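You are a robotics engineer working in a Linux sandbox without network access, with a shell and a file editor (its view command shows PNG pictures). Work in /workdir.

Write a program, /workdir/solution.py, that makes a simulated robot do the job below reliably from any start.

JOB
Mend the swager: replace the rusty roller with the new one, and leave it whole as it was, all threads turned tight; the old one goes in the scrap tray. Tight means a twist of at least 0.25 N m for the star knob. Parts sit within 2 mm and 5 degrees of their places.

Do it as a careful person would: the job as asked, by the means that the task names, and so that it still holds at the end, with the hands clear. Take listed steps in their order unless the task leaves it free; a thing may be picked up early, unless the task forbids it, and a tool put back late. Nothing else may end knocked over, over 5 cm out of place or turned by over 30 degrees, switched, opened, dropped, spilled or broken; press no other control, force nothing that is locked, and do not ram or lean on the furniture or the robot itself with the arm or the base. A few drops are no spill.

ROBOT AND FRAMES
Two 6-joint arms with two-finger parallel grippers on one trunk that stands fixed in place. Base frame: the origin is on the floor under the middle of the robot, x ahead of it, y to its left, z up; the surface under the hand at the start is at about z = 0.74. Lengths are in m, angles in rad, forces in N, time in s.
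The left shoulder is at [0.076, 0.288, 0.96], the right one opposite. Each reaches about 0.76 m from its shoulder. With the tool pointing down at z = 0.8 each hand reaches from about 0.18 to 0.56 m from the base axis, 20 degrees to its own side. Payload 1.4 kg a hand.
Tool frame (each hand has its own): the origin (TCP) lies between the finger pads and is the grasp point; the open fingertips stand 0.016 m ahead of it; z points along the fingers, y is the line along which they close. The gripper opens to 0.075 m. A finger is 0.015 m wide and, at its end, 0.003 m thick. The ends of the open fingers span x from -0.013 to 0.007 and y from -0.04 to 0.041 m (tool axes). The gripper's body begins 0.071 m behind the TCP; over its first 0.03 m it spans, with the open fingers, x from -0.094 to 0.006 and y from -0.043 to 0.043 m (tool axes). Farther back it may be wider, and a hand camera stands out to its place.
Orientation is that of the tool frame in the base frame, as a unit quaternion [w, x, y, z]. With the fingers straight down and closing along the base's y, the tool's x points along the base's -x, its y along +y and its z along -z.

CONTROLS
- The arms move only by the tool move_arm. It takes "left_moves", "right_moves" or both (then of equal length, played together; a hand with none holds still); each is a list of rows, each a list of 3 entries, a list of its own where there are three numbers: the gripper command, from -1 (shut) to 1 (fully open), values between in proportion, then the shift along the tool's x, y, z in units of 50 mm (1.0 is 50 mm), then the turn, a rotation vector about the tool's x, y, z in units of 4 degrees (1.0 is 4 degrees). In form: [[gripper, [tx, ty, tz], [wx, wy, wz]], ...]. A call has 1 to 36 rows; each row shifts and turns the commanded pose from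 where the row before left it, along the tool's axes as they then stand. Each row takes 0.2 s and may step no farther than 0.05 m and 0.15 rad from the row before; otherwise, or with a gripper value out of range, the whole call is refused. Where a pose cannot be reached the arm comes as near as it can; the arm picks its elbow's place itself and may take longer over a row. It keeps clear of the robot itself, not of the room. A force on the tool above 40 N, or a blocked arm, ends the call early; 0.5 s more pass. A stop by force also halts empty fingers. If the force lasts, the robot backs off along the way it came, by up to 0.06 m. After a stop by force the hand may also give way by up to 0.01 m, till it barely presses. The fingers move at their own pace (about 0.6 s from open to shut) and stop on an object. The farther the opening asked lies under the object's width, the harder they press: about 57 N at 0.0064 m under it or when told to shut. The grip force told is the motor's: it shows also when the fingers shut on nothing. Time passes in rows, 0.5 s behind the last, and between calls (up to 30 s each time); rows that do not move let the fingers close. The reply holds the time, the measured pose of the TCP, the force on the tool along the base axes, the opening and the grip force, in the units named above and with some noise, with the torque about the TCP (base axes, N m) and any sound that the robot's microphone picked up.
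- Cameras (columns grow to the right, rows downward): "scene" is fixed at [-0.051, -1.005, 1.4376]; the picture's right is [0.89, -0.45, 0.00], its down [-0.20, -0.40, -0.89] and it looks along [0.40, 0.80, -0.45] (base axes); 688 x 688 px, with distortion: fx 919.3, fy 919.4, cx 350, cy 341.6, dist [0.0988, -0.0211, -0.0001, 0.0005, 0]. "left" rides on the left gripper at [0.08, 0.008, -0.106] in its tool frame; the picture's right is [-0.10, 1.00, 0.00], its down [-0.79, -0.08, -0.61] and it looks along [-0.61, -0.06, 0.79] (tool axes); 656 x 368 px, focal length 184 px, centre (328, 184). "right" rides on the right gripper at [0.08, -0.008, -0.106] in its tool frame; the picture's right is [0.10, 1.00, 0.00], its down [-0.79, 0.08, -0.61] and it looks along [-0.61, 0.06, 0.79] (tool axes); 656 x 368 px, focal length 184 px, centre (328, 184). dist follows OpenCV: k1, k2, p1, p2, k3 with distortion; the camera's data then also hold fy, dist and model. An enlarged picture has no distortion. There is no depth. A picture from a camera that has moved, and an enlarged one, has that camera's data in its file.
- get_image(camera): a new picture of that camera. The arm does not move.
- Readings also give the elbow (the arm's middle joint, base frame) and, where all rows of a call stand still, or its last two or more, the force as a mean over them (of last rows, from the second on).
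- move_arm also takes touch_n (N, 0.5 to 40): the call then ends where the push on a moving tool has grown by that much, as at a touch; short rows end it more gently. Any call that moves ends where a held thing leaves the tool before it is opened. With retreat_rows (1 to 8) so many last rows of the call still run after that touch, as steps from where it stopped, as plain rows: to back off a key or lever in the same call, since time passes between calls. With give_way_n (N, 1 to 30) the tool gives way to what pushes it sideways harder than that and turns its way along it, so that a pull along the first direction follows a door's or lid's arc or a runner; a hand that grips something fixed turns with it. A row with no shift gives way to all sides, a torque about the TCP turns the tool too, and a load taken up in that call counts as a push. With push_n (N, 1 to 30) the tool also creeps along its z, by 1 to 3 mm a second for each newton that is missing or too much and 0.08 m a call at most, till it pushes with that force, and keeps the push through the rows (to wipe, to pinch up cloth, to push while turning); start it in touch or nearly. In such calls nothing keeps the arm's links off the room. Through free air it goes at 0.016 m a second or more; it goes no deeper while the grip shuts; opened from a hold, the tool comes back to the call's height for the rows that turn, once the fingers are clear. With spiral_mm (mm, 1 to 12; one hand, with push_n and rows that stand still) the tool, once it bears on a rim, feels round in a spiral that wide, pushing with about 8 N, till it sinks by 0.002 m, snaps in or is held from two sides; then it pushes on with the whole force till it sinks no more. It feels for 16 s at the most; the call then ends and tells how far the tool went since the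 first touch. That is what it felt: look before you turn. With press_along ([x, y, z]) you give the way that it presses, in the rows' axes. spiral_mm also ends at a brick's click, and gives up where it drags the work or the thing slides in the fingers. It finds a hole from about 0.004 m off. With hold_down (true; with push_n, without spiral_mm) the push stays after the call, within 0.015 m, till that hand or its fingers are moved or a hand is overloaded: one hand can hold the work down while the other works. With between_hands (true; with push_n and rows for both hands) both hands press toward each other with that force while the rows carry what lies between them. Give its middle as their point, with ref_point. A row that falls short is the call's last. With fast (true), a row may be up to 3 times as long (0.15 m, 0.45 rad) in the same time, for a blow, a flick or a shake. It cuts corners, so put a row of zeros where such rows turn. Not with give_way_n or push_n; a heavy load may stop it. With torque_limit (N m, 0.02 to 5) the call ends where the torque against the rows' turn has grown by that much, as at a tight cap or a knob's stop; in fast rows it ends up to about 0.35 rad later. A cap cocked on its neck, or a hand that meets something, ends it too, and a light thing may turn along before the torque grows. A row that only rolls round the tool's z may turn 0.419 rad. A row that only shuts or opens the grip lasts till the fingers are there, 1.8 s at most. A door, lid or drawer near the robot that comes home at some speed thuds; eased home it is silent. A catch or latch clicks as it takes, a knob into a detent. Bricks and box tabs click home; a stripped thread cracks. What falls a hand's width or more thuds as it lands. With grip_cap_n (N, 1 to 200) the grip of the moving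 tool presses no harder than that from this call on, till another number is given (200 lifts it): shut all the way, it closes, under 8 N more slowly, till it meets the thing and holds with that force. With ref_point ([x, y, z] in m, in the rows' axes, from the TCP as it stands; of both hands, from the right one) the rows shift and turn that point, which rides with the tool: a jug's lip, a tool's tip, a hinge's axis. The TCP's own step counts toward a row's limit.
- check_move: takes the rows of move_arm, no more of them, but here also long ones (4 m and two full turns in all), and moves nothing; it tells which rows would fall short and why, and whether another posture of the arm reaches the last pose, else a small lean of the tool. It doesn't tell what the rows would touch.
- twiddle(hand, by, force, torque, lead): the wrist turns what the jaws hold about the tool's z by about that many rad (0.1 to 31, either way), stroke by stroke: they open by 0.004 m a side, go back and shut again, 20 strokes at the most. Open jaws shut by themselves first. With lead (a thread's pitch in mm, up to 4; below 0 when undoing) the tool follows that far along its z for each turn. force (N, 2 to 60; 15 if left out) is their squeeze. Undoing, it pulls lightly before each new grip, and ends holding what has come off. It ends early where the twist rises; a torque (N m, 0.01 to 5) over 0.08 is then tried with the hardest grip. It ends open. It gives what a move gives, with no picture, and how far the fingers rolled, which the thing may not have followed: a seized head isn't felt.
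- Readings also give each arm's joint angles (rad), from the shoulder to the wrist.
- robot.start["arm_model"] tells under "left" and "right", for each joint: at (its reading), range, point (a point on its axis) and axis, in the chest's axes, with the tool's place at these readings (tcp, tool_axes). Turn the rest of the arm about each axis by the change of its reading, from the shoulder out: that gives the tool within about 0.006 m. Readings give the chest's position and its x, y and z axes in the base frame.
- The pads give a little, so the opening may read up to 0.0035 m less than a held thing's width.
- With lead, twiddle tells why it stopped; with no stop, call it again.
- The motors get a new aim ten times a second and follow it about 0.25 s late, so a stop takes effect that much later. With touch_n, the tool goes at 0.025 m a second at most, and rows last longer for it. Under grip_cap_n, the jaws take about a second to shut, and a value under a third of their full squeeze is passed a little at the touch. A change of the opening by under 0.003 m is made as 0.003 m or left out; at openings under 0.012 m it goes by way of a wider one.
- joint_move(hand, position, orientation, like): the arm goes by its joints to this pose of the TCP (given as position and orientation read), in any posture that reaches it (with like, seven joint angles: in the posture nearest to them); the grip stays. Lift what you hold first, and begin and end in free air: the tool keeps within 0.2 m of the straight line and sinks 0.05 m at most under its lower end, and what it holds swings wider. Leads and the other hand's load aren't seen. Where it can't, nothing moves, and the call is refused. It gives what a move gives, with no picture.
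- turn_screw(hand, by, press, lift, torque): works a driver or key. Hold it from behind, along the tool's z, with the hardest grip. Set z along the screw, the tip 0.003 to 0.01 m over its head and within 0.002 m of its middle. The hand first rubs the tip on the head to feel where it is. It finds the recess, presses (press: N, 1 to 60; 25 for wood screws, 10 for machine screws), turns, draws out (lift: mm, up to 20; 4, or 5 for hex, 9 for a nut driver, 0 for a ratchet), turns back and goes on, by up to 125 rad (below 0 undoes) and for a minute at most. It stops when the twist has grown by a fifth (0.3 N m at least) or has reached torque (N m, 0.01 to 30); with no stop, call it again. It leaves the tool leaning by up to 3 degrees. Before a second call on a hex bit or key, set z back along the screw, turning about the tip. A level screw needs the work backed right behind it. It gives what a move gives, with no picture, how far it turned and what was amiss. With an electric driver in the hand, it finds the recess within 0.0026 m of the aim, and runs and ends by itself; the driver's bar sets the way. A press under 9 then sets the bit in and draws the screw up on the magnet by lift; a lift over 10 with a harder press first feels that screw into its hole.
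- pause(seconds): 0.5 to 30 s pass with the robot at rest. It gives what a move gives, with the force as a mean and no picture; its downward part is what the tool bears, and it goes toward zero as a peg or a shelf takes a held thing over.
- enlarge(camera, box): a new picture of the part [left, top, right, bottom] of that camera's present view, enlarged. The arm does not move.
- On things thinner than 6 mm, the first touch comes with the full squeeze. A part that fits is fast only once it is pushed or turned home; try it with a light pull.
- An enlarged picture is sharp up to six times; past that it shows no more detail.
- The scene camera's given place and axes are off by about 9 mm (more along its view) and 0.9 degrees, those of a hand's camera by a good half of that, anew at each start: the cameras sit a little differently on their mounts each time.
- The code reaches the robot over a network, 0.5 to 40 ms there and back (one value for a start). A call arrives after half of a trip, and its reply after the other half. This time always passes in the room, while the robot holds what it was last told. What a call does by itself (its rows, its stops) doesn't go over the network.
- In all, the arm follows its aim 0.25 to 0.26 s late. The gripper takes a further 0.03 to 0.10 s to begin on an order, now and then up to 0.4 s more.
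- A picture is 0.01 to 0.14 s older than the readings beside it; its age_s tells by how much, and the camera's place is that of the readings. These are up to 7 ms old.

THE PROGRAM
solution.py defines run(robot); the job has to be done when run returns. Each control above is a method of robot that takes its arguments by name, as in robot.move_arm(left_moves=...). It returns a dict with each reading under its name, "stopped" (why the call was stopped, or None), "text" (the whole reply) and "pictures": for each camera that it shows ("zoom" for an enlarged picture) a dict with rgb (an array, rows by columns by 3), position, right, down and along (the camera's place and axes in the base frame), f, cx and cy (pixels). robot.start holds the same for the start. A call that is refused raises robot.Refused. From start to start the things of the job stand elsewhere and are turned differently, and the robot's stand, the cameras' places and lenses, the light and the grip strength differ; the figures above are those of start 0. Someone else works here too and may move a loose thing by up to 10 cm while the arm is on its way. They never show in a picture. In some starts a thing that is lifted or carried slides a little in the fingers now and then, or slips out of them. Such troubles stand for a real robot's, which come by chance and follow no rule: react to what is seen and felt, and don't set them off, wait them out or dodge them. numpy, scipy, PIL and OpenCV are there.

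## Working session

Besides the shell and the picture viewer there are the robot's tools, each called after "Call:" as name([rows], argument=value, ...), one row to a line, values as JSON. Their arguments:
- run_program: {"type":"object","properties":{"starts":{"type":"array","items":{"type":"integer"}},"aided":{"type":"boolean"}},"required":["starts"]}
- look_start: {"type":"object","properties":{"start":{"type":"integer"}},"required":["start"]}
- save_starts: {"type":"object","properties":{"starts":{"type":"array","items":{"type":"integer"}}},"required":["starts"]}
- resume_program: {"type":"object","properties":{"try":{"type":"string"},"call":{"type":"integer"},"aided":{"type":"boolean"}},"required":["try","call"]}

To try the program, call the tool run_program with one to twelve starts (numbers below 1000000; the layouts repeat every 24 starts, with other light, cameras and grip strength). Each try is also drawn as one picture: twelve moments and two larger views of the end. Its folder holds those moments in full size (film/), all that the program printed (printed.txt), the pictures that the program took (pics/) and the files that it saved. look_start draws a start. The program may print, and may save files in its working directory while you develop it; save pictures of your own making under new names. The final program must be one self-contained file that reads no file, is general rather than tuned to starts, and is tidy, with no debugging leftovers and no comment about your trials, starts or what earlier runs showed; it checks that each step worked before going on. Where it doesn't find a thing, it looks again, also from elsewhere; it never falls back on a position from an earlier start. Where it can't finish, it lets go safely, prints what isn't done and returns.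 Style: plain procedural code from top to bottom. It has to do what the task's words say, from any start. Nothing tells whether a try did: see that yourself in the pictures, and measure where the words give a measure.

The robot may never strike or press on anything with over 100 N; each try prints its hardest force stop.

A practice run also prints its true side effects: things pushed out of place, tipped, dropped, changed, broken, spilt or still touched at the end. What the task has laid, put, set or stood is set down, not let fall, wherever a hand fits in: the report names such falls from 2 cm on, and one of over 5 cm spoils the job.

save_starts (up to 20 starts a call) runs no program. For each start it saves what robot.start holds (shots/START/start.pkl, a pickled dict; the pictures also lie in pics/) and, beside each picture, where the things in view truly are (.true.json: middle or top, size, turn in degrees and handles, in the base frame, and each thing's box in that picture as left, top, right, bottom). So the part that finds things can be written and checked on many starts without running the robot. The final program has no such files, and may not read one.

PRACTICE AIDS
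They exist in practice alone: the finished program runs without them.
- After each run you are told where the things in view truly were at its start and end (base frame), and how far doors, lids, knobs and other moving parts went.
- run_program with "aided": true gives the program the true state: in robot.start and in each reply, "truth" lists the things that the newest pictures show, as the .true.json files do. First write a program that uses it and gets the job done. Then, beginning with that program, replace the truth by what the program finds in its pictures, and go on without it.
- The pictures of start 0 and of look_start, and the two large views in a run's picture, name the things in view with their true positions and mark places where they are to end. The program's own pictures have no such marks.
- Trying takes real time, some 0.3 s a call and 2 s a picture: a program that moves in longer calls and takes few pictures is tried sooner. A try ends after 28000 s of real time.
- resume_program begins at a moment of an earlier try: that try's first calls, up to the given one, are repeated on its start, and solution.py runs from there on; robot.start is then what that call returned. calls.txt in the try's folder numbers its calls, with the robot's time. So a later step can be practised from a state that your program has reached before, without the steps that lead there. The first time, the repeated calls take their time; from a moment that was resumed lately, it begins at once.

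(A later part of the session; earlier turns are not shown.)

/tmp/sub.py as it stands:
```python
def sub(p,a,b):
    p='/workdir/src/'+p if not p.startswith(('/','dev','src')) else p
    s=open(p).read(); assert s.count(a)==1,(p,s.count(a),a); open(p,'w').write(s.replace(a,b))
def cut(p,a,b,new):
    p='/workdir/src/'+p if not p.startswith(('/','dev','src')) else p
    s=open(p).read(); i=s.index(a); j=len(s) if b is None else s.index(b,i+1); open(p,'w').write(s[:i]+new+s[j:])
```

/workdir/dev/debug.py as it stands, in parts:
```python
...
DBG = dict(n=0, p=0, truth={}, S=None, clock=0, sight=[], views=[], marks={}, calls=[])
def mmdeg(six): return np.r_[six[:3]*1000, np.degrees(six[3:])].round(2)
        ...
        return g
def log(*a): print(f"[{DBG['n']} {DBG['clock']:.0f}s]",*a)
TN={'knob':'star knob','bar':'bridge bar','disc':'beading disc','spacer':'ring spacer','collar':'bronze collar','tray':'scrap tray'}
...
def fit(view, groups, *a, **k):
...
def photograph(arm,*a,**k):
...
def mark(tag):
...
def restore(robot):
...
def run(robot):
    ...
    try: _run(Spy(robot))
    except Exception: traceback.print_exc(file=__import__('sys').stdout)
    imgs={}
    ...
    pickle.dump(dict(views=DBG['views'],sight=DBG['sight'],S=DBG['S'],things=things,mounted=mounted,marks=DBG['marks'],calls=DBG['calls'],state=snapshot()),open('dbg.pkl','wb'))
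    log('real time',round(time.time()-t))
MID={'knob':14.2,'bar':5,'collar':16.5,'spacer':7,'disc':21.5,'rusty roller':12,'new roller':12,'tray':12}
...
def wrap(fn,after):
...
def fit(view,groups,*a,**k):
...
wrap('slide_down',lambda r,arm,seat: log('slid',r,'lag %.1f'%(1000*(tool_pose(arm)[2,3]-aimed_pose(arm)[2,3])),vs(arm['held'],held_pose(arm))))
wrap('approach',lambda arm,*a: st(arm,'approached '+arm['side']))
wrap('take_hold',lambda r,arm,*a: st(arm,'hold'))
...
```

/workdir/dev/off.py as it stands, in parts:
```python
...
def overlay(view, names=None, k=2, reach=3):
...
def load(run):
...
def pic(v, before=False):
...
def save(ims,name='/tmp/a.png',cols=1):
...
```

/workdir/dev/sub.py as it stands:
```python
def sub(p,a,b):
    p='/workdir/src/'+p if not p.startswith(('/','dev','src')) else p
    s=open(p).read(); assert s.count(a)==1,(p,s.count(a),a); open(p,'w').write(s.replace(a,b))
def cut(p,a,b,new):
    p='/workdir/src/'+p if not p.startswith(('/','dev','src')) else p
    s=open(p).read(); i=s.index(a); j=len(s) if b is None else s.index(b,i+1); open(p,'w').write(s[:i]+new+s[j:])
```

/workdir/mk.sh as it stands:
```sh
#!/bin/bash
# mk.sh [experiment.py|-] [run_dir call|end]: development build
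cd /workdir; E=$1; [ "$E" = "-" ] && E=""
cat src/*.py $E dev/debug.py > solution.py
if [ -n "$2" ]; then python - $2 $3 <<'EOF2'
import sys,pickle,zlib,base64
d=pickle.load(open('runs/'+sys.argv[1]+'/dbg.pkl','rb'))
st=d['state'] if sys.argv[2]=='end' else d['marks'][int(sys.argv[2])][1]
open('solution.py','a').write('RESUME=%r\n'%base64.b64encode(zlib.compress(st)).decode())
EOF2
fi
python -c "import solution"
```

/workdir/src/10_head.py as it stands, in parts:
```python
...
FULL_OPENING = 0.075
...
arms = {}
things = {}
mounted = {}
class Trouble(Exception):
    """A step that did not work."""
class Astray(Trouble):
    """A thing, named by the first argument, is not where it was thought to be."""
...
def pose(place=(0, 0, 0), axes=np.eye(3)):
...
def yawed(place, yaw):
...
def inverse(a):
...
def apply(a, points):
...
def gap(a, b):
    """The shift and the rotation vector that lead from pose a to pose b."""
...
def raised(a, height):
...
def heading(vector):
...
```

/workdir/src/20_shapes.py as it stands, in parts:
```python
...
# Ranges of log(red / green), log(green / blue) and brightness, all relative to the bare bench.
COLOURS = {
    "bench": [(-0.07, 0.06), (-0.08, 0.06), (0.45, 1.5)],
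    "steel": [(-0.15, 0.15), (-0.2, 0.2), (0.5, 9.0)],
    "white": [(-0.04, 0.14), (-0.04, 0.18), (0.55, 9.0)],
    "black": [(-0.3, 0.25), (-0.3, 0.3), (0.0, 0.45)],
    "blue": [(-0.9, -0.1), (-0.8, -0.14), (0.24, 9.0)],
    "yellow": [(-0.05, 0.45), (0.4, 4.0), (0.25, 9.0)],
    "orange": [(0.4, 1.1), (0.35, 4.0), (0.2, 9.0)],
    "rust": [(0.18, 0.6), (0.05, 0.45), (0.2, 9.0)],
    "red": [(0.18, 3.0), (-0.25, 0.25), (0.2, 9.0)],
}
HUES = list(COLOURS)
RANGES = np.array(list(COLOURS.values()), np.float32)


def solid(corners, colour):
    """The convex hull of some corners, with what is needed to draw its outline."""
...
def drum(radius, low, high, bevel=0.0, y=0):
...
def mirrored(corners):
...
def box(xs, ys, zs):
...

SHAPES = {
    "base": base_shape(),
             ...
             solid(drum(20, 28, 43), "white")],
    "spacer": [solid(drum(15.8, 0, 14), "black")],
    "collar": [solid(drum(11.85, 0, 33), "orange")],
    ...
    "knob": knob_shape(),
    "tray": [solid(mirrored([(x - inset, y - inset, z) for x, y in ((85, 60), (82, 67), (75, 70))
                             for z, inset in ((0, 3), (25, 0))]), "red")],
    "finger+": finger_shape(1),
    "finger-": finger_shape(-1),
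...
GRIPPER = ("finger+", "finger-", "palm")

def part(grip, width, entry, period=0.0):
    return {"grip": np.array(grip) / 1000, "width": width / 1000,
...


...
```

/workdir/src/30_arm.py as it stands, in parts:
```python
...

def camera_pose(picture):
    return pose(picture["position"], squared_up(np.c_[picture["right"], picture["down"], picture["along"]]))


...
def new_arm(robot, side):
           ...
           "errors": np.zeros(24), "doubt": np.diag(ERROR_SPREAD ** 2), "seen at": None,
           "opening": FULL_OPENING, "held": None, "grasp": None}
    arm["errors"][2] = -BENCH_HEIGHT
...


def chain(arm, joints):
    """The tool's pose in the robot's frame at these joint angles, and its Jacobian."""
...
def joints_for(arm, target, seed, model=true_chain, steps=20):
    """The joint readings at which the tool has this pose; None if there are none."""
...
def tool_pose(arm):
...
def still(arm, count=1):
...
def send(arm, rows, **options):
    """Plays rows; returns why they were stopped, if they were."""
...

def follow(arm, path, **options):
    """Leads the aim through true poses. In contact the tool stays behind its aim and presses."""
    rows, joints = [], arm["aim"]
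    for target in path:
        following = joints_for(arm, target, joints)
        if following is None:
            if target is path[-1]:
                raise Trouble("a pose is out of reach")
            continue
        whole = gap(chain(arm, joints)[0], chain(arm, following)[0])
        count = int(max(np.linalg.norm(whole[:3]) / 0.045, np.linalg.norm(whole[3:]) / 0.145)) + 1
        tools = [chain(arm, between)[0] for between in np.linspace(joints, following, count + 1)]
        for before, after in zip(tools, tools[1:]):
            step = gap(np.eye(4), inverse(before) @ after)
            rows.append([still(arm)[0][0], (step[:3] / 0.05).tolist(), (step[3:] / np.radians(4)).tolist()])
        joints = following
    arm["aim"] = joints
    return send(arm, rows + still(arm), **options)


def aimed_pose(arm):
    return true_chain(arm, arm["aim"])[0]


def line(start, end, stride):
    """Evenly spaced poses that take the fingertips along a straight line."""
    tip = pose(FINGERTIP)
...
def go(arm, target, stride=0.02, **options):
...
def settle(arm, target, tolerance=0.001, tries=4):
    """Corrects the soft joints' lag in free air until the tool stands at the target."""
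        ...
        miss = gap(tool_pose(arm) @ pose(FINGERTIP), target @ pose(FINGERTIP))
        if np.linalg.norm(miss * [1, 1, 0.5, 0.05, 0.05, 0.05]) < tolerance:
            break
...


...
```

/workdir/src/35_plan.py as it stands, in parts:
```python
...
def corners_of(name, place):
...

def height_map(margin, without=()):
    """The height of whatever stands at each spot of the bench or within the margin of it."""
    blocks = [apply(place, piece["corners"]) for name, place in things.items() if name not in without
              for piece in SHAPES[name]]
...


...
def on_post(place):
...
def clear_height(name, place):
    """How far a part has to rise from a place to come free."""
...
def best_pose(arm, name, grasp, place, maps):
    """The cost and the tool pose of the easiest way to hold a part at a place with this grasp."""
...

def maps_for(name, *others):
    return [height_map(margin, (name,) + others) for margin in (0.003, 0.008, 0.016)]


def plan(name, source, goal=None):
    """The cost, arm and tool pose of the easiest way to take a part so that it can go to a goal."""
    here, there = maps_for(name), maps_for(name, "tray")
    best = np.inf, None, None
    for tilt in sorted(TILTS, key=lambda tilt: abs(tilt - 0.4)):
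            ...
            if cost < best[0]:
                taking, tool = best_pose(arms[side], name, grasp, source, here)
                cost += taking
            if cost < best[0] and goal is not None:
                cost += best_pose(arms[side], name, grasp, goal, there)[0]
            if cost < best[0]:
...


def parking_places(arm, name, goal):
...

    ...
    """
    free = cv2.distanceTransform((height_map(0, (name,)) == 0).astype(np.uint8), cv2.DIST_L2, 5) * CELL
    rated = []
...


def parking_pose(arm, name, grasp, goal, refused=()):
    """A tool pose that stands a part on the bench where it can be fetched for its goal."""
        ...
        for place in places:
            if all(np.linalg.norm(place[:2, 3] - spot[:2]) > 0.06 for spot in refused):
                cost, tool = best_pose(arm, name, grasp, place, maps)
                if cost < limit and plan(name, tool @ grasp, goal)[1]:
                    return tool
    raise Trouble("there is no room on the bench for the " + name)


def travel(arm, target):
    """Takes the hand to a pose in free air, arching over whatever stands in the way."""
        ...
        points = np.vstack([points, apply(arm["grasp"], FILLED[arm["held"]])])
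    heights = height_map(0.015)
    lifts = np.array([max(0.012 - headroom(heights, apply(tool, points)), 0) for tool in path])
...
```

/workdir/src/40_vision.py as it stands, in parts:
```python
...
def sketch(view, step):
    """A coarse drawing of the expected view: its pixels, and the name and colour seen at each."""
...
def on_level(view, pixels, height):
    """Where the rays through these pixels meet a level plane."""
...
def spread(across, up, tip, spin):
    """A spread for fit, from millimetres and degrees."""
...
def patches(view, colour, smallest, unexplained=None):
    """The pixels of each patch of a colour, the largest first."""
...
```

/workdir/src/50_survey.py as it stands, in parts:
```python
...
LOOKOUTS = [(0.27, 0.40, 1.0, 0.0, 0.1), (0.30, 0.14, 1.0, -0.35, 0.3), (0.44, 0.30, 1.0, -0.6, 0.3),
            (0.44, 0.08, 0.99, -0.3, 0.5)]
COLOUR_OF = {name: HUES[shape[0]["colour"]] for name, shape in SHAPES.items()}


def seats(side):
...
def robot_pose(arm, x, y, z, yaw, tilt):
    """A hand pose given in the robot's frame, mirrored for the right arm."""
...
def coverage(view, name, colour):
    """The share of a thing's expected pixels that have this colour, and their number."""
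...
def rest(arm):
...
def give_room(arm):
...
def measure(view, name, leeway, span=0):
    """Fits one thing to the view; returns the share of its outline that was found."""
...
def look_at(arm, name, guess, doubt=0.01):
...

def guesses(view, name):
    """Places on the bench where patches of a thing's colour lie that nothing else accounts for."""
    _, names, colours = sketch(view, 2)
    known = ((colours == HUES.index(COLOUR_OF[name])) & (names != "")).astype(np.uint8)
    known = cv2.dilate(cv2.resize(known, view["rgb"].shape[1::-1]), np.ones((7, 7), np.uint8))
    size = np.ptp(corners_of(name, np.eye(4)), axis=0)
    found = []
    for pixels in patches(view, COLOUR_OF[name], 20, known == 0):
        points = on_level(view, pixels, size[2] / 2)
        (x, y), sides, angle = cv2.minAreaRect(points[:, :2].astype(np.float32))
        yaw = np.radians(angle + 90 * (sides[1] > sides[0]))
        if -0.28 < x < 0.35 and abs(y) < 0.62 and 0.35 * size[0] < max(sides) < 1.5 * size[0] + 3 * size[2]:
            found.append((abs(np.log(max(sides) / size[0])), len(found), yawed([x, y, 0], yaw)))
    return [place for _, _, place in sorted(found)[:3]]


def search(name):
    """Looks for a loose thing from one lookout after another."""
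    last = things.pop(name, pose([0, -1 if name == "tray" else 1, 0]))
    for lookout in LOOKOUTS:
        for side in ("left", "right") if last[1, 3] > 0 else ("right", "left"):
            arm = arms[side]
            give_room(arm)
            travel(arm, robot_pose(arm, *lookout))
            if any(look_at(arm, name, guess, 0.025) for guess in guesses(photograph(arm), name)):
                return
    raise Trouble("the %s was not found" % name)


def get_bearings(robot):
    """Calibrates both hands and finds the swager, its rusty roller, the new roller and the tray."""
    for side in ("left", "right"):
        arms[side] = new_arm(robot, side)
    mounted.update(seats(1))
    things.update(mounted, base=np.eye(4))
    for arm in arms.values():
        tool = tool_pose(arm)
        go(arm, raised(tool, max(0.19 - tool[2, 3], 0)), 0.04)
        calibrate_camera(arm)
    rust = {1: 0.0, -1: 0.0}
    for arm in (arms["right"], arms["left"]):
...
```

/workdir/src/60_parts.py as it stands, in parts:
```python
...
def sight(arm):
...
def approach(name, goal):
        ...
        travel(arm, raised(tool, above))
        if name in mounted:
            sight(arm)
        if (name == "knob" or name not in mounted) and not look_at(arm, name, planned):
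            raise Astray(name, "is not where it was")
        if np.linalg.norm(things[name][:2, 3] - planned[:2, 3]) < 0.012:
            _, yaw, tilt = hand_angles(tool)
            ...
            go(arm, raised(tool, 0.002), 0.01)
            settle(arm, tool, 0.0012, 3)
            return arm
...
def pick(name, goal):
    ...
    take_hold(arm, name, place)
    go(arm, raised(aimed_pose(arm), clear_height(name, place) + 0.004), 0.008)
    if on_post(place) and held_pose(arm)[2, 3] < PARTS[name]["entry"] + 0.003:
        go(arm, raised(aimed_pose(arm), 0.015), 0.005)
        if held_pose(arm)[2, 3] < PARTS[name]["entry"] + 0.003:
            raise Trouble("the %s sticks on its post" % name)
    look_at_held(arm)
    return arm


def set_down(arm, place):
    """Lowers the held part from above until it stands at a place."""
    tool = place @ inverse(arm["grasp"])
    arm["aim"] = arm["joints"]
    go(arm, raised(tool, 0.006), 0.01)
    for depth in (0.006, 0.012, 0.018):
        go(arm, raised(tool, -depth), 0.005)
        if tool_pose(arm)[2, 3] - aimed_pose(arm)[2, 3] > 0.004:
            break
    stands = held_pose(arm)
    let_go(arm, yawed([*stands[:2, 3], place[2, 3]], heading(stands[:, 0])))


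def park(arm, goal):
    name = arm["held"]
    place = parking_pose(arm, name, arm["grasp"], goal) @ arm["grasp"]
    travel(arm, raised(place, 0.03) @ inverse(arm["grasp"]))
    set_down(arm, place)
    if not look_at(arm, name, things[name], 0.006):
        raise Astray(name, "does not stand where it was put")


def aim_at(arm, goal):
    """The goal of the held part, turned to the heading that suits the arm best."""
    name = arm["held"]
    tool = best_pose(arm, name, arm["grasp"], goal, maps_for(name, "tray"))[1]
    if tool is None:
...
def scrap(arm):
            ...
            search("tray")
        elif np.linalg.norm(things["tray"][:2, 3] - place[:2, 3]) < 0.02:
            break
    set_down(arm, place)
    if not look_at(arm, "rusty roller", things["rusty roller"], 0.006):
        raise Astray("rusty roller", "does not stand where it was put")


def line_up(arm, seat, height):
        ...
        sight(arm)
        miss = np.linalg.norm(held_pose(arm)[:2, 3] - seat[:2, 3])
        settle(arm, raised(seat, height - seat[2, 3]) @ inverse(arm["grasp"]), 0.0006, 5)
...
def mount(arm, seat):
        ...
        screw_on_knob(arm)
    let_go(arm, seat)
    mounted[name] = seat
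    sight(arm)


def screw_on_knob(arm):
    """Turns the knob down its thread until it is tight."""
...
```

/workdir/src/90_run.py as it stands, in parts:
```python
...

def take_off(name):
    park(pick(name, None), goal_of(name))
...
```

```bash
cd /workdir/dev && python - <<'E'
from sub import *
cut('20_shapes.py','COLOURS = {','HUES =','''COLOURS = {
    "bench": [(-0.07, 0.06), (-0.08, 0.06), (0.55, 1.5)],
    "steel": [(-0.15, 0.15), (-0.2, 0.2), (0.5, 9.0)],
    "white": [(-0.04, 0.14), (-0.04, 0.18), (0.55, 9.0)],
    "bright white": [(0.02, 0.12), (0.02, 0.14), (1.3, 9.0)],
    "dark": [(-0.3, 0.25), (-0.3, 0.3), (-1.0, 0.72)],
    "black": [(-0.3, 0.25), (-0.3, 0.3), (0.0, 0.45)],
    "blue": [(-0.9, -0.1), (-0.8, -0.14), (0.24, 9.0)],
    "yellow": [(-0.05, 0.45), (0.4, 4.0), (0.25, 9.0)],
    "orange": [(0.4, 1.1), (0.35, 4.0), (0.2, 9.0)],
    "rust": [(0.18, 0.65), (0.03, 0.4), (0.18, 9.0)],
    "red": [(0.18, 3.0), (-0.25, 0.25), (0.2, 9.0)],
    "deep red": [(0.6, 3.0), (-0.25, 0.3), (0.2, 9.0)],
}
''')
sub('20_shapes.py','''SHAPES = {''','''def tray_shape():
    def band(plan, heights):
        return solid(mirrored([(x - inset, y - inset, z) for x, y in plan for z, inset in heights]), "deep red")

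    floor = band([(85, 60), (82, 67), (75, 70)], [(0, 3), (4, 2.5)])
    rim = band([(85, 60), (82, 67), (75, 70)], [(0, 3), (25, 0)])["corners"] * 1000
    walls = [rim[sign * rim[:, axis] > edge] for axis, edge in ((0, 78.5), (1, 63.5)) for sign in (1, -1)]
    return [floor] + [solid(wall, "deep red") for wall in walls]


SHAPES = {''')
cut('20_shapes.py','def tray_shape','SHAPES = {','''def tray_shape():
    rim = np.array(mirrored([(x - inset, y - inset, z) for x, y in ((85, 60), (82, 67), (75, 70))
                             for z, inset in ((0, 3), (25, 0))]))
    walls = [rim[sign * rim[:, axis] > edge] for axis, edge in ((0, 78.5), (1, 63.5)) for sign in (1, -1)]
    floor = box((-80, 80), (-65, 65), (0, 4))
    return [solid(corners, "deep red") for corners in [floor] + walls]


''')
cut('20_shapes.py','    "tray": [','    "finger+"','    "tray": tray_shape(),\n')
sub('20_shapes.py','drum(15.8, 0, 14), "black")','drum(15.9, 0, 14, 0.4), "dark")')
cut('20_shapes.py','def part(',None,'''def part(grip, width, entry, weight, period=0.0):
    return {"grip": np.array(grip) / 1000, "width": width / 1000, "entry": entry / 1000,
            "weight": weight, "period": period}


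# For each part: where the fingertips go and how wide it is there, the height of the post that it
# slides onto, its weight in N, and the turn that maps it onto itself (none for round parts).
PARTS = {
    "knob": part((0, 0, 12), 41, 122, 0.8, np.pi / 3),
    "bar": part((-14, 0, 3), 31.8, 122, 2.2, np.pi),
    "collar": part((0, 0, 14), 23.7, 112, 1.0),
    "spacer": part((0, 0, 5), 31.6, 122, 0.5),
    "disc": part((0, 0, 32.5), 40, 122, 3.0),
    "rusty roller": part((0, 0, 7), 52, 112, 4.0),
    "new roller": part((0, 0, 7), 52, 112, 4.0),
}

''')
sub('30_arm.py','''

def camera_pose''','''JOINT_STIFFNESS = np.array([70, 70, 70, 12, 12, 12])


def camera_pose''')
sub('30_arm.py','''"opening": FULL_OPENING, "held": None, "grasp": None}''','''"opening": FULL_OPENING, "held": None, "grasp": None, "lead": np.zeros(6)}''')
cut('30_arm.py','def follow(','def aimed_pose','''def follow(arm, path, **options):
    """Leads the aim through true poses. In contact the tool stays behind its aim and presses.

    The soft joints sag under a held part, so their command leads the aim by that much.
    """
    rows, joints, lead = [], arm["aim"], arm["lead"]
    weight = PARTS[arm["held"]]["weight"] if arm["held"] else 0
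    for target in path:
        following = joints_for(arm, target, joints)
        if following is None:
            if target is path[-1]:
                raise Trouble("a pose is out of reach")
            continue
        start = joints + lead
        joints, lead = following, weight * chain(arm, following)[1][2] / JOINT_STIFFNESS
        whole = gap(chain(arm, start)[0], chain(arm, joints + lead)[0])
        count = int(max(np.linalg.norm(whole[:3]) / 0.045, np.linalg.norm(whole[3:]) / 0.145)) + 1
        tools = [chain(arm, between)[0] for between in np.linspace(start, joints + lead, count + 1)]
        for before, after in zip(tools, tools[1:]):
            step = gap(np.eye(4), inverse(before) @ after)
            rows.append([still(arm)[0][0], (step[:3] / 0.05).tolist(), (step[3:] / np.radians(4)).tolist()])
    arm["aim"], arm["lead"] = joints, lead
    return send(arm, rows + still(arm), **options)


''')
sub('30_arm.py','[1, 1, 0.5, 0.05, 0.05, 0.05]','[1, 1, 0.6, 0.05, 0.05, 0.05]')
sub('35_plan.py','''def maps_for(name, *others):
    return [height_map(margin, (name,) + others) for margin in (0.003, 0.008, 0.016)]''','''def maps_for(name):
    return [height_map(margin, name) for margin in (0.003, 0.008, 0.016)]''')
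sub('35_plan.py','def height_map(margin, without=()):','def height_map(margin, without=None):')
sub('35_plan.py','if name not in without','if name != without')
sub('35_plan.py','height_map(0, (name,))','height_map(0, name)')
sub('35_plan.py','here, there = maps_for(name), maps_for(name, "tray")\n    best = np.inf, None, None','maps, best = maps_for(name), (np.inf, None, None)')
sub('35_plan.py','source, here)','source, maps)')
sub('35_plan.py','goal, there)','goal, maps)')
sub('35_plan.py','heights = height_map(0.015)','heights = np.maximum(height_map(0.015), 0.03)')
sub('50_survey.py','''COLOUR_OF = {name: HUES[shape[0]["colour"]] for name, shape in SHAPES.items()}
''','''COLOUR_OF = {name: HUES[shape[0]["colour"]] for name, shape in SHAPES.items()}
TELLTALE = dict(COLOUR_OF, knob="deep red", spacer="black", disc="bright white")
''')
cut('50_survey.py','def guesses(','def get_bearings','''def guesses(view, name):
    """Places on the bench where patches of a thing's colour lie that nothing else accounts for."""
    if "drawn" not in view:
        view["drawn"] = sketch(view, 2)[1]
    alike = [other for other in view["poses"] if other != name and (
        TELLTALE[other] == TELLTALE[name] or other in mounted or other in GRIPPER)]
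    known = cv2.resize(np.isin(view["drawn"], alike).astype(np.uint8), view["rgb"].shape[1::-1])
    size = np.ptp(corners_of(name, np.eye(4)), axis=0)
    found = []
    for pixels in patches(view, TELLTALE[name], 20, cv2.dilate(known, np.ones((7, 7), np.uint8)) == 0):
        points = on_level(view, pixels, size[2] / 2)
        (x, y), sides, angle = cv2.minAreaRect(points[:, :2].astype(np.float32))
        yaw = np.radians(angle + 90 * (sides[1] > sides[0]))
        if -0.26 < x < 0.3 and abs(y) < 0.65 and 0.4 * size[0] < max(sides) < 1.5 * size[0] + 3 * size[2]:
            found.append((abs(np.log(max(sides) / size[0])), len(found), yawed([x, y, 0], yaw)))
    return [place for _, _, place in sorted(found)[:3]]


def apart(a, b):
    return np.linalg.norm(a[:2, 3] - b[:2, 3])


def review(arm):
    """Notes the new places of loose things in view that have been moved; tells if there are any."""
    view, changed = photograph(arm), False
    for name in ("tray", *PARTS):
        if name in things and name not in mounted and things[name][2, 3] < 0.02:
            before = things[name]
            if any(0.03 < apart(guess, before) < 0.14 and look_at(arm, name, guess, 0.025)
                   for guess in guesses(view, name)):
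                changed = changed or apart(things[name], before) > 0.02
    return changed


def search(name):
    """Looks for a loose thing, from where the hands are and then from one lookout after another."""
    last = things.pop(name, pose([0, -1 if name == "tray" else 1, 0]))
    for lookout in [None] + LOOKOUTS:
        for arm in sorted(arms.values(), key=lambda arm: -arm["sign"] * last[1, 3]):
            if lookout:
                give_room(arm)
                travel(arm, robot_pose(arm, *lookout))
            places = sorted(guesses(photograph(arm), name), key=lambda guess: apart(guess, last))
            if any(look_at(arm, name, guess, 0.025) for guess in places):
                return
    raise Trouble("the %s was not found" % name)


''')
sub('35_plan.py','''def parking_pose(arm, name, grasp, goal, refused=()):''','''def parking_pose(arm, name, grasp, goal):''')
sub('35_plan.py','''            if all(np.linalg.norm(place[:2, 3] - spot[:2]) > 0.06 for spot in refused):
                cost, tool = best_pose(arm, name, grasp, place, maps)
                if cost < limit and plan(name, tool @ grasp, goal)[1]:
                    return tool
''','''            cost, tool = best_pose(arm, name, grasp, place, maps)
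            if cost < limit and plan(name, tool @ grasp, goal)[1]:
                return tool
''')
p='60_parts.py'
sub(p,'''        if name in mounted:
            sight(arm)
        if (name == "knob" or name not in mounted) and not look_at(arm, name, planned):
            raise Astray(name, "is not where it was")
        if np.linalg.norm(things[name][:2, 3] - planned[:2, 3]) < 0.012:''','''        if on_post(planned):
            sight(arm)
        elif review(arm):
            continue
        if (name == "knob" or name not in mounted) and not look_at(arm, name, planned):
            raise Astray(name, "is not where it was")
        if apart(things[name], planned) < 0.012:''')
sub(p,'settle(arm, tool, 0.0012, 3)','settle(arm, tool, 0.0012, 4)')
sub(p,'''    go(arm, raised(aimed_pose(arm), clear_height(name, place) + 0.004), 0.008)
    if on_post(place) and held_pose(arm)[2, 3] < PARTS[name]["entry"] + 0.003:
        go(arm, raised(aimed_pose(arm), 0.015), 0.005)
        if held_pose(arm)[2, 3] < PARTS[name]["entry"] + 0.003:
            raise Trouble("the %s sticks on its post" % name)
    look_at_held(arm)
    return arm
''','''    go(arm, raised(aimed_pose(arm), clear_height(name, place) + 0.004), 0.008)
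    for _ in range(4):
        if not on_post(place) or held_pose(arm)[2, 3] > PARTS[name]["entry"] + 0.004:
            look_at_held(arm)
            return arm
        go(arm, raised(aimed_pose(arm), 0.015), 0.005)
    raise Trouble("the %s sticks on its post" % name)
''')
cut(p,'def park(','def aim_at','''def park(arm, goal):
    """Stands the held part on a free place of the bench."""
    name = arm["held"]
    for _ in range(3):
        place = parking_pose(arm, name, arm["grasp"], goal) @ arm["grasp"]
        travel(arm, raised(place, 0.05) @ inverse(arm["grasp"]))
        if not review(arm):
            break
    set_down(arm, place)


''')
cut(p,'def set_down(','def park','''def set_down(arm, place):
    """Lowers the held part from above until it stands at a place, and checks that it does."""
    name = arm["held"]
    look_at_held(arm)
    tool = place @ inverse(arm["grasp"])
    arm["aim"] = arm["joints"]
    go(arm, raised(tool, 0.006), 0.01)
    for depth in (0.006, 0.012, 0.018):
        go(arm, raised(tool, -depth), 0.005)
        if tool_pose(arm)[2, 3] - aimed_pose(arm)[2, 3] > 0.005:
            break
    stands = held_pose(arm)
    let_go(arm, yawed([*stands[:2, 3], place[2, 3]], heading(stands[:, 0])))
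    if not look_at(arm, name, things[name], 0.006):
        raise Astray(name, "does not stand where it was put")


''')
sub(p,'maps_for(name, "tray")','maps_for(name)')
sub(p,'''        elif np.linalg.norm(things["tray"][:2, 3] - place[:2, 3]) < 0.02:
            break
    set_down(arm, place)
    if not look_at(arm, "rusty roller", things["rusty roller"], 0.006):
        raise Astray("rusty roller", "does not stand where it was put")
''','''        elif apart(things["tray"], place) < 0.02:
            break
    set_down(arm, raised(place, things["tray"][2, 3] + 0.004 - place[2, 3]))
''')
sub(p,'miss = np.linalg.norm(held_pose(arm)[:2, 3] - seat[:2, 3])','miss = apart(held_pose(arm), seat)')
sub(p,'''    let_go(arm, seat)
    mounted[name] = seat
    sight(arm)
''','''    let_go(arm, seat)
    mounted[name] = seat
    sight(arm)
    look_at(arm, name, seat, 0.003)
    things[name] = seat
''')
cut('90_run.py','def take_off',None,'''def scrapped():
    """Whether the rusty roller lies inside the tray."""
    return (np.abs(apply(inverse(things["tray"]), things["rusty roller"][:3, 3])) < (0.06, 0.045, 0.02)).all()


def take_off(name):
    park(pick(name, None), goal_of(name))


def deliver(name):
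    """Brings a part to its goal; where one grasp will not do, by way of the bench."""
    if plan(name, things[name], goal_of(name))[0] > 1.5:
        take_off(name)
    arm = pick(name, goal_of(name))
    if name == "rusty roller":
        scrap(arm)
    else:
        mount(arm, goal_of(name))


memory = {}
STACK = ["disc", "spacer", "collar", "bar", "knob"]


def next_step():
    """What the state of things calls for: a step and the part that it is for."""
    if "rusty roller" in mounted:
        for name in reversed(STACK):
            if name in mounted:
                return take_off, name
    if not scrapped():
        return deliver, "rusty roller"
    for name in ["new roller"] + STACK:
        if name not in mounted:
            return deliver, name
    return None, None


def run(robot):
    if 'RESUME' in globals():
        restore(robot)
    else:
        get_bearings(robot)
        memory["seats"] = dict(mounted)
    for _ in range(20):
        step, name = next_step()
        if step is None:
            break
        mark(step.__name__ + ' ' + name)
        try:
            step(name)
        except Astray as astray:
            log("ASTRAY The %s %s." % astray.args)
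            mark('astray')
            if astray.args[0] not in mounted:
                search(astray.args[0])
    for arm in arms.values():
        rest(arm)
''')
d='/workdir/dev/debug.py'
sub(d,'''def log(*a): print(f"[{DBG['n']} {DBG['clock']:.0f}s]",*a)''','''LOG=[]
def log(*a): LOG.append(' '.join(map(str,(f"[{DBG['n']} {DBG['clock']:.0f}s]",)+a)))''')
sub(d,'''    except Exception: traceback.print_exc(file=__import__('sys').stdout)''','''    except Exception as e: log(traceback.format_exc()); print('EXC',repr(e),[f.name for f in traceback.extract_tb(e.__traceback__)][2:])''')
sub(d,'''    log('real time',round(time.time()-t))''','''    log('real time',round(time.time()-t)); open('log.txt','w').write('\\n'.join(LOG)+'\\n')
    for l in [l for l in LOG if 'ASTRAY' in l][:4]: print(l[:100])''')
sub(d,"wrap('approach',","wrap('review',lambda r,arm: r and log('REVIEW changed'))\nwrap('pick',lambda arm,*a: log('lifted, sag',mmdeg(gap(aimed_pose(arm),tool_pose(arm))),'F',arm['force']))\nwrap('travel',lambda r,arm,*a: arm['held'] and log('   carried, sag',mmdeg(gap(aimed_pose(arm),tool_pose(arm)))))\nwrap('let_go',lambda r,arm,*a: log('   let go, lag',mmdeg(gap(aimed_pose(arm),tool_pose(arm)))))\nwrap('approach',")
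E
cd .. && ./mk.sh - && cd dev && cat > q.py <<'E'
from off import *
ims=[]
for k,ns,name in ((1,(206,),'tray'),(1,(211,),'rusty roller'),(0,(172,),'spacer'),(13,(181,),'spacer'),(5,(178,195),'spacer'),(2,(178,171),'spacer')):
    d=load('../runs/016_start%d'%k)
    last={v['n']:v for v in d['views'] if v['groups']}
    if name=='rusty roller': ns=[min(n for n in last if n>206)]
    for n in ns:
        v=last[n]; w=pic(v,True); sh=fit(w,v['groups'],(20,14,10,6,4,3,2))[0]; print(k,n,sh,mmdeg(gap(w['eye']@v['before'][name],w['eye']@w['poses'][name])))
        ims.append(overlay(w,{name},1))
save(ims,cols=3)
E
python q.py
```

```text
1 206 {'tray': (np.float64(0.800711743772242), 281)} [-8.23  7.81 11.91 -0.74  0.75 -0.33]
1 212 {'rusty roller': (np.float64(0.18478260869565216), 92)} [-1.04  2.4  -3.75  0.22  0.05 -0.  ]
0 172 {'spacer': (np.float64(0.7172413793103448), 145)} [-0.46 -0.56  2.41  0.36 -0.02  0.02]
13 181 {'spacer': (np.float64(0.7105263157894737), 152)} [ 0.24 -0.02  1.05  0.48  0.13  0.01]
5 178 {'spacer': (np.float64(0.7222222222222222), 144)} [0.76 0.02 1.57 0.41 0.03 0.02]
5 195 {'spacer': (np.float64(0.96875), 128)} [-0.79 -0.22  0.62  0.33  0.32 -0.01]
2 178 {'spacer': (np.float64(0.9931506849315068), 146)} [0.04 0.11 0.82 0.3  0.27 0.  ]
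2 171 {'spacer': (np.float64(0.9541984732824428), 131)} [ 0.46 -0.32  1.29  0.36  0.25 -0.  ]
```

View /tmp/a.png

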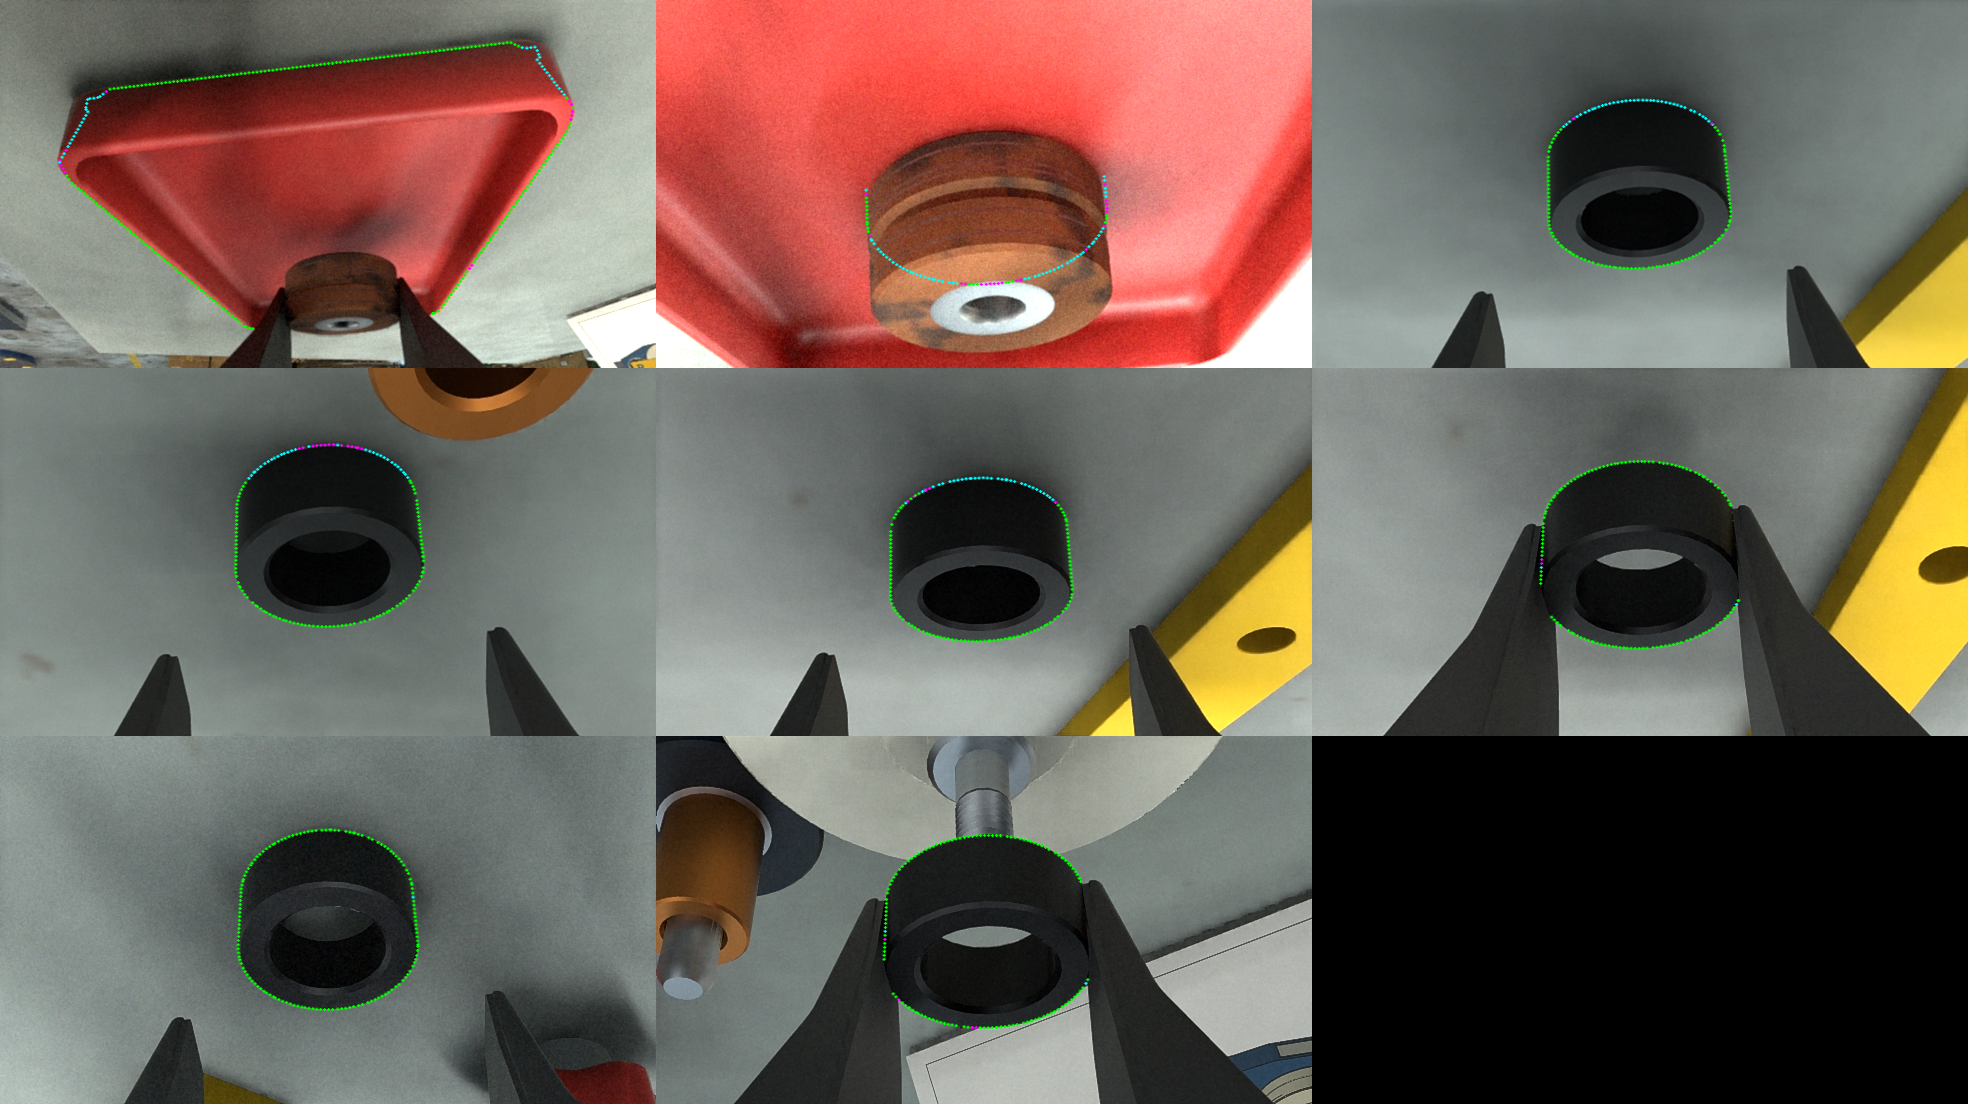

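```bash
cd /workdir/dev && python - <<'E'
from sub import *
sub('20_shapes.py','for z, inset in ((0, 3), (25, 0))]))','for z, inset in ((0, 3), (3, 0), (25, 0))]))')
sub('20_shapes.py','((85, 60), (82, 67), (75, 70))','((85, 62), (82.7, 67.7), (77, 70))')
sub('20_shapes.py','((0, 78.5), (1, 63.5))','((0, 79), (1, 64))')
sub('20_shapes.py','(0.55, 1.5)]','(0.5, 1.5)]')
E
cd .. && ./mk.sh - && cd dev && cat > q.py <<'E'
from off import *
d=load('../runs/016_start1'); last={v['n']:v for v in d['views'] if v['groups']}
v=last[206]; w=pic(v,True); print(fit(w,v['groups'],(20,14,10,6,4,3,2))[0], (w['eye']@w['poses']['tray'])[:3,3]*1000)
v=last[212]; w=pic(v,True); n='rusty roller'
for m in (n,'tray'): w['poses'][m]=inverse(w['eye'])@raised(w['eye']@w['poses'][m],.011)
print(measure(w,n,spread(6,2,.7,0),60),coverage(w,n,'rust'),(w['eye']@w['poses'][n])[:3,3]*1000)
E
python q.py
```

```text
{'tray': (np.float64(0.9683098591549296), 284)} [-104.37 -290.42    4.04]
0.9611650485436893 (np.float32(0.8045289), 1960) [ -93.55 -305.76    9.84]
```

Call:
run_program(starts=[1,2,5,0,8,13], aided=true)

```text
start 1: the program ran to its end; ended at 670 s after 491 calls; force stops 0; side effects: swager knob is still touched; picture: runs/017_start1/film.png
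truly, at the start (base frame, m): new roller middle [0.413, 0.264, 0.752], turned -156.0 degrees; black roller middle [0.43, -0.028, 0.792], turned -90.0 degrees; beading disc middle [0.43, 0.05, 0.801], turned -90.0 degrees; ring spacer middle [0.43, 0.05, 0.83], turned -90.0 degrees; bronze collar middle [0.43, 0.128, 0.82], turned -90.0 degrees; bronze collar middle [0.43, -0.028, 0.82], turned -90.0 degrees; bridge bar middle [0.43, 0.05, 0.843], turned -90.0 degrees; star knob middle [0.43, 0.05, 0.862], turned -90.0 degrees; rusty roller middle [0.43, 0.128, 0.792], turned -90.0 degrees; scrap tray top [0.327, -0.234, 0.744], turned -62.0 degrees; scrap tray middle [0.327, -0.234, 0.752], turned -62.0 degrees; leaflet middle [0.689, -0.078, 0.873], turned -82.0 degrees
truly, at the end (base frame, m): new roller middle [0.43, 0.128, 0.792], turned -175.0 degrees; black roller middle [0.43, -0.028, 0.792], turned -90.0 degrees; beading disc middle [0.43, 0.05, 0.801], turned -150.0 degrees; ring spacer middle [0.43, 0.05, 0.83], turned -90.0 degrees; bronze collar middle [0.43, 0.128, 0.82], turned -90.0 degrees; bronze collar middle [0.43, -0.028, 0.82], turned -90.0 degrees; bridge bar middle [0.43, 0.05, 0.843], turned -90.0 degrees; star knob middle [0.432, 0.052, 0.877], turned 30.0 degrees; rusty roller middle [0.34, -0.246, 0.756], turned -121.0 degrees; scrap tray top [0.327, -0.234, 0.744], turned -62.0 degrees; leaflet middle [0.689, -0.078, 0.873], turned -82.0 degrees; scrap tray middle [0.327, -0.234, 0.752], turned -62.0 degrees
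EXC Trouble('the knob does not go onto its post') ['deliver', 'mount']

start 2: the program ran to its end; ended at 511 s after 364 calls; force stops 1, the hardest at 46 N; side effects: none; picture: runs/017_start2/film.png
truly, at the start (base frame, m): new roller middle [0.596, 0.275, 0.752], turned 59.0 degrees; black roller middle [0.48, 0.022, 0.792], turned -90.0 degrees; beading disc middle [0.48, 0.1, 0.801], turned -90.0 degrees; ring spacer middle [0.48, 0.1, 0.83], turned -90.0 degrees; bronze collar middle [0.48, 0.178, 0.82], turned -90.0 degrees; bronze collar middle [0.48, 0.022, 0.82], turned -90.0 degrees; bridge bar middle [0.48, 0.1, 0.843], turned -90.0 degrees; star knob middle [0.48, 0.1, 0.862], turned -90.0 degrees; rusty roller middle [0.48, 0.178, 0.792], turned -90.0 degrees; scrap tray top [0.489, -0.194, 0.744], turned -127.0 degrees; scrap tray middle [0.489, -0.194, 0.752], turned -127.0 degrees
truly, at the end (base frame, m): new roller middle [0.48, 0.178, 0.792], turned 41.0 degrees; black roller middle [0.48, 0.022, 0.792], turned -90.0 degrees; beading disc middle [0.48, 0.1, 0.801], turned -90.0 degrees; ring spacer middle [0.48, 0.1, 0.83], turned -91.0 degrees; bronze collar middle [0.482, 0.395, 0.756], turned -62.0 degrees; bronze collar middle [0.48, 0.022, 0.82], turned -90.0 degrees; bridge bar middle [0.441, 0.451, 0.745], turned 22.0 degrees; star knob middle [0.284, 0.447, 0.754], turned 6.0 degrees; rusty roller middle [0.491, -0.193, 0.756], turned -127.0 degrees; scrap tray top [0.489, -0.194, 0.744], turned -127.0 degrees; leaflet middle [0.766, 0.138, 0.873], turned -92.0 degrees; scrap tray middle [0.489, -0.194, 0.752], turned -127.0 degrees
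EXC Trouble('the left hand met something on its way') ['deliver', 'g', 'pick', 'g', 'approach', 'g', 'travel']

start 5: the program ran to its end; ended at 639 s after 480 calls; force stops 0; side effects: none; picture: runs/017_start5/film.png
truly, at the start (base frame, m): new roller middle [0.552, 0.168, 0.752], turned -11.0 degrees; black roller middle [0.48, -0.078, 0.792], turned -90.0 degrees; beading disc middle [0.48, 0.0, 0.801], turned -90.0 degrees; ring spacer middle [0.48, 0.0, 0.83], turned -90.0 degrees; bronze collar middle [0.48, 0.078, 0.82], turned -90.0 degrees; bronze collar middle [0.48, -0.078, 0.82], turned -90.0 degrees; bridge bar middle [0.48, 0.0, 0.843], turned -90.0 degrees; star knob middle [0.48, 0.0, 0.862], turned -90.0 degrees; rusty roller middle [0.48, 0.078, 0.792], turned -90.0 degrees; scrap tray top [0.368, -0.271, 0.744], turned -102.0 degrees; scrap tray middle [0.368, -0.271, 0.752], turned -102.0 degrees
truly, at the end (base frame, m): new roller middle [0.48, 0.078, 0.792], turned -22.0 degrees; black roller middle [0.48, -0.078, 0.792], turned -90.0 degrees; beading disc middle [0.48, 0.0, 0.801], turned 24.0 degrees; ring spacer middle [0.48, 0.0, 0.83], turned -90.0 degrees; bronze collar middle [0.48, 0.078, 0.82], turned -59.0 degrees; bronze collar middle [0.48, -0.078, 0.82], turned -90.0 degrees; bridge bar middle [0.48, 0.0, 0.843], turned -90.0 degrees; star knob middle [0.525, -0.013, 0.83], turned -103.0 degrees; rusty roller middle [0.376, -0.284, 0.756], turned -115.0 degrees; scrap tray top [0.369, -0.271, 0.744], turned -102.0 degrees; scrap tray middle [0.369, -0.271, 0.752], turned -102.0 degrees
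EXC Trouble('no hand can take the knob') ['deliver', 'take_off', 'g', 'pick', 'g', 'approach']
[236 373s] ASTRAY The rusty roller does not stand where it was put.
[375 516s] ASTRAY The bar slipped out of the fingers.
[448 606s] ASTRAY The knob is not between the fingers.
[455 611s] ASTRAY The knob is not where it was.

start 0: the program ran to its end; ended at 616 s after 396 calls; force stops 0; side effects: swager spacer is still touched; picture: runs/017_start0/film.png
truly, at the start (base frame, m): new roller middle [0.529, 0.267, 0.752], turned 114.0 degrees; black roller middle [0.48, -0.078, 0.792], turned -90.0 degrees; beading disc middle [0.48, 0.0, 0.801], turned -90.0 degrees; ring spacer middle [0.48, 0.0, 0.83], turned -90.0 degrees; bronze collar middle [0.48, 0.078, 0.82], turned -90.0 degrees; bronze collar middle [0.48, -0.078, 0.82], turned -90.0 degrees; bridge bar middle [0.48, 0.0, 0.843], turned -90.0 degrees; star knob middle [0.48, 0.0, 0.862], turned -90.0 degrees; rusty roller middle [0.48, 0.078, 0.792], turned -90.0 degrees; scrap tray top [0.413, -0.27, 0.744], turned -108.0 degrees; scrap tray middle [0.413, -0.27, 0.752], turned -108.0 degrees
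truly, at the end (base frame, m): new roller middle [0.48, 0.078, 0.792], turned 81.0 degrees; black roller middle [0.48, -0.078, 0.792], turned -90.0 degrees; beading disc middle [0.48, 0.0, 0.801], turned 26.0 degrees; ring spacer middle [0.484, 0.001, 0.851], turned -132.0 degrees; bronze collar middle [0.343, 0.395, 0.756], turned -11.0 degrees; bronze collar middle [0.48, -0.078, 0.82], turned -90.0 degrees; bridge bar middle [0.448, 0.458, 0.745], turned -6.0 degrees; star knob middle [0.29, 0.457, 0.754], turned 64.0 degrees; rusty roller middle [0.414, -0.269, 0.756], turned -122.0 degrees; scrap tray top [0.413, -0.27, 0.744], turned -108.0 degrees; leaflet middle [0.774, 0.007, 0.873], turned -97.0 degrees; scrap tray middle [0.413, -0.27, 0.752], turned -108.0 degrees
EXC Trouble('the spacer does not go onto its post') ['deliver', 'mount']
[182 317s] ASTRAY The spacer does not stand where it was put.
[296 464s] ASTRAY The spacer is not between the fingers.

start 8: the program ran to its end; ended at 781 s after 566 calls; force stops 0; side effects: swager knob is still touched; picture: runs/017_start8/film.png
truly, at the start (base frame, m): new roller middle [0.541, -0.062, 0.752], turned 46.0 degrees; black roller middle [0.43, -0.178, 0.792], turned -90.0 degrees; beading disc middle [0.43, -0.1, 0.801], turned -90.0 degrees; ring spacer middle [0.43, -0.1, 0.83], turned -90.0 degrees; bronze collar middle [0.43, -0.022, 0.82], turned -90.0 degrees; bronze collar middle [0.43, -0.178, 0.82], turned -90.0 degrees; bridge bar middle [0.43, -0.1, 0.843], turned -90.0 degrees; star knob middle [0.43, -0.1, 0.862], turned -90.0 degrees; rusty roller middle [0.43, -0.022, 0.792], turned -90.0 degrees; scrap tray top [0.419, -0.374, 0.744], turned -124.0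 degrees; scrap tray middle [0.419, -0.374, 0.752], turned -124.0 degrees
truly, at the end (base frame, m): new roller middle [0.43, -0.022, 0.792], turned 47.0 degrees; black roller middle [0.43, -0.178, 0.792], turned -90.0 degrees; beading disc middle [0.43, -0.1, 0.801], turned -128.0 degrees; ring spacer middle [0.43, -0.1, 0.83], turned 0.0 degrees; bronze collar middle [0.43, -0.022, 0.82], turned -90.0 degrees; bronze collar middle [0.43, -0.178, 0.82], turned -90.0 degrees; bridge bar middle [0.43, -0.101, 0.843], turned -90.0 degrees; star knob middle [0.433, -0.099, 0.877], turned -89.0 degrees; rusty roller middle [0.432, -0.374, 0.756], turned -139.0 degrees; scrap tray top [0.419, -0.374, 0.744], turned -124.0 degrees; leaflet middle [0.724, -0.077, 0.873], turned -82.0 degrees; scrap tray middle [0.419, -0.374, 0.752], turned -124.0 degrees; orange tea tin middle [0.375, 0.75, 0.773], turned -90.0 degrees
EXC Trouble('the knob does not go onto its post') ['deliver', 'mount']
[247 400s] ASTRAY The new roller slipped out of the fingers.
[305 456s] ASTRAY The disc is not where it was.
[426 600s] ASTRAY The bar slipped out of the fingers.

start 13: the program ran to its end; ended at 529 s after 383 calls; force stops 0; side effects: swager bridge is still touched; picture: runs/017_start13/film.png
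truly, at the start (base frame, m): new roller middle [0.358, 0.288, 0.752], turned 37.0 degrees; black roller middle [0.43, -0.128, 0.792], turned -90.0 degrees; beading disc middle [0.43, -0.05, 0.801], turned -90.0 degrees; ring spacer middle [0.43, -0.05, 0.83], turned -90.0 degrees; bronze collar middle [0.43, 0.028, 0.82], turned -90.0 degrees; bronze collar middle [0.43, -0.128, 0.82], turned -90.0 degrees; bridge bar middle [0.43, -0.05, 0.843], turned -90.0 degrees; star knob middle [0.43, -0.05, 0.862], turned -90.0 degrees; rusty roller middle [0.43, 0.028, 0.792], turned -90.0 degrees; scrap tray top [0.313, -0.241, 0.744], turned -121.0 degrees; scrap tray middle [0.313, -0.241, 0.752], turned -121.0 degrees
truly, at the end (base frame, m): new roller middle [0.43, 0.028, 0.792], turned 1.0 degrees; black roller middle [0.43, -0.128, 0.792], turned -90.0 degrees; beading disc middle [0.43, -0.05, 0.801], turned -90.0 degrees; ring spacer middle [0.43, -0.05, 0.83], turned -90.0 degrees; bronze collar middle [0.43, 0.028, 0.82], turned -91.0 degrees; bronze collar middle [0.43, -0.128, 0.82], turned -90.0 degrees; bridge bar middle [0.436, -0.027, 0.885], turned -89.0 degrees; star knob middle [0.318, 0.406, 0.754], turned -65.0 degrees; rusty roller middle [0.322, -0.277, 0.756], turned -123.0 degrees; scrap tray top [0.313, -0.241, 0.744], turned -121.0 degrees; leaflet middle [0.673, -0.093, 0.873], turned -80.0 degrees; scrap tray middle [0.313, -0.241, 0.752], turned -121.0 degrees
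EXC Trouble('the swager is not to be made out') ['deliver', 'mount', 'g', 'line_up', 'sight']
```

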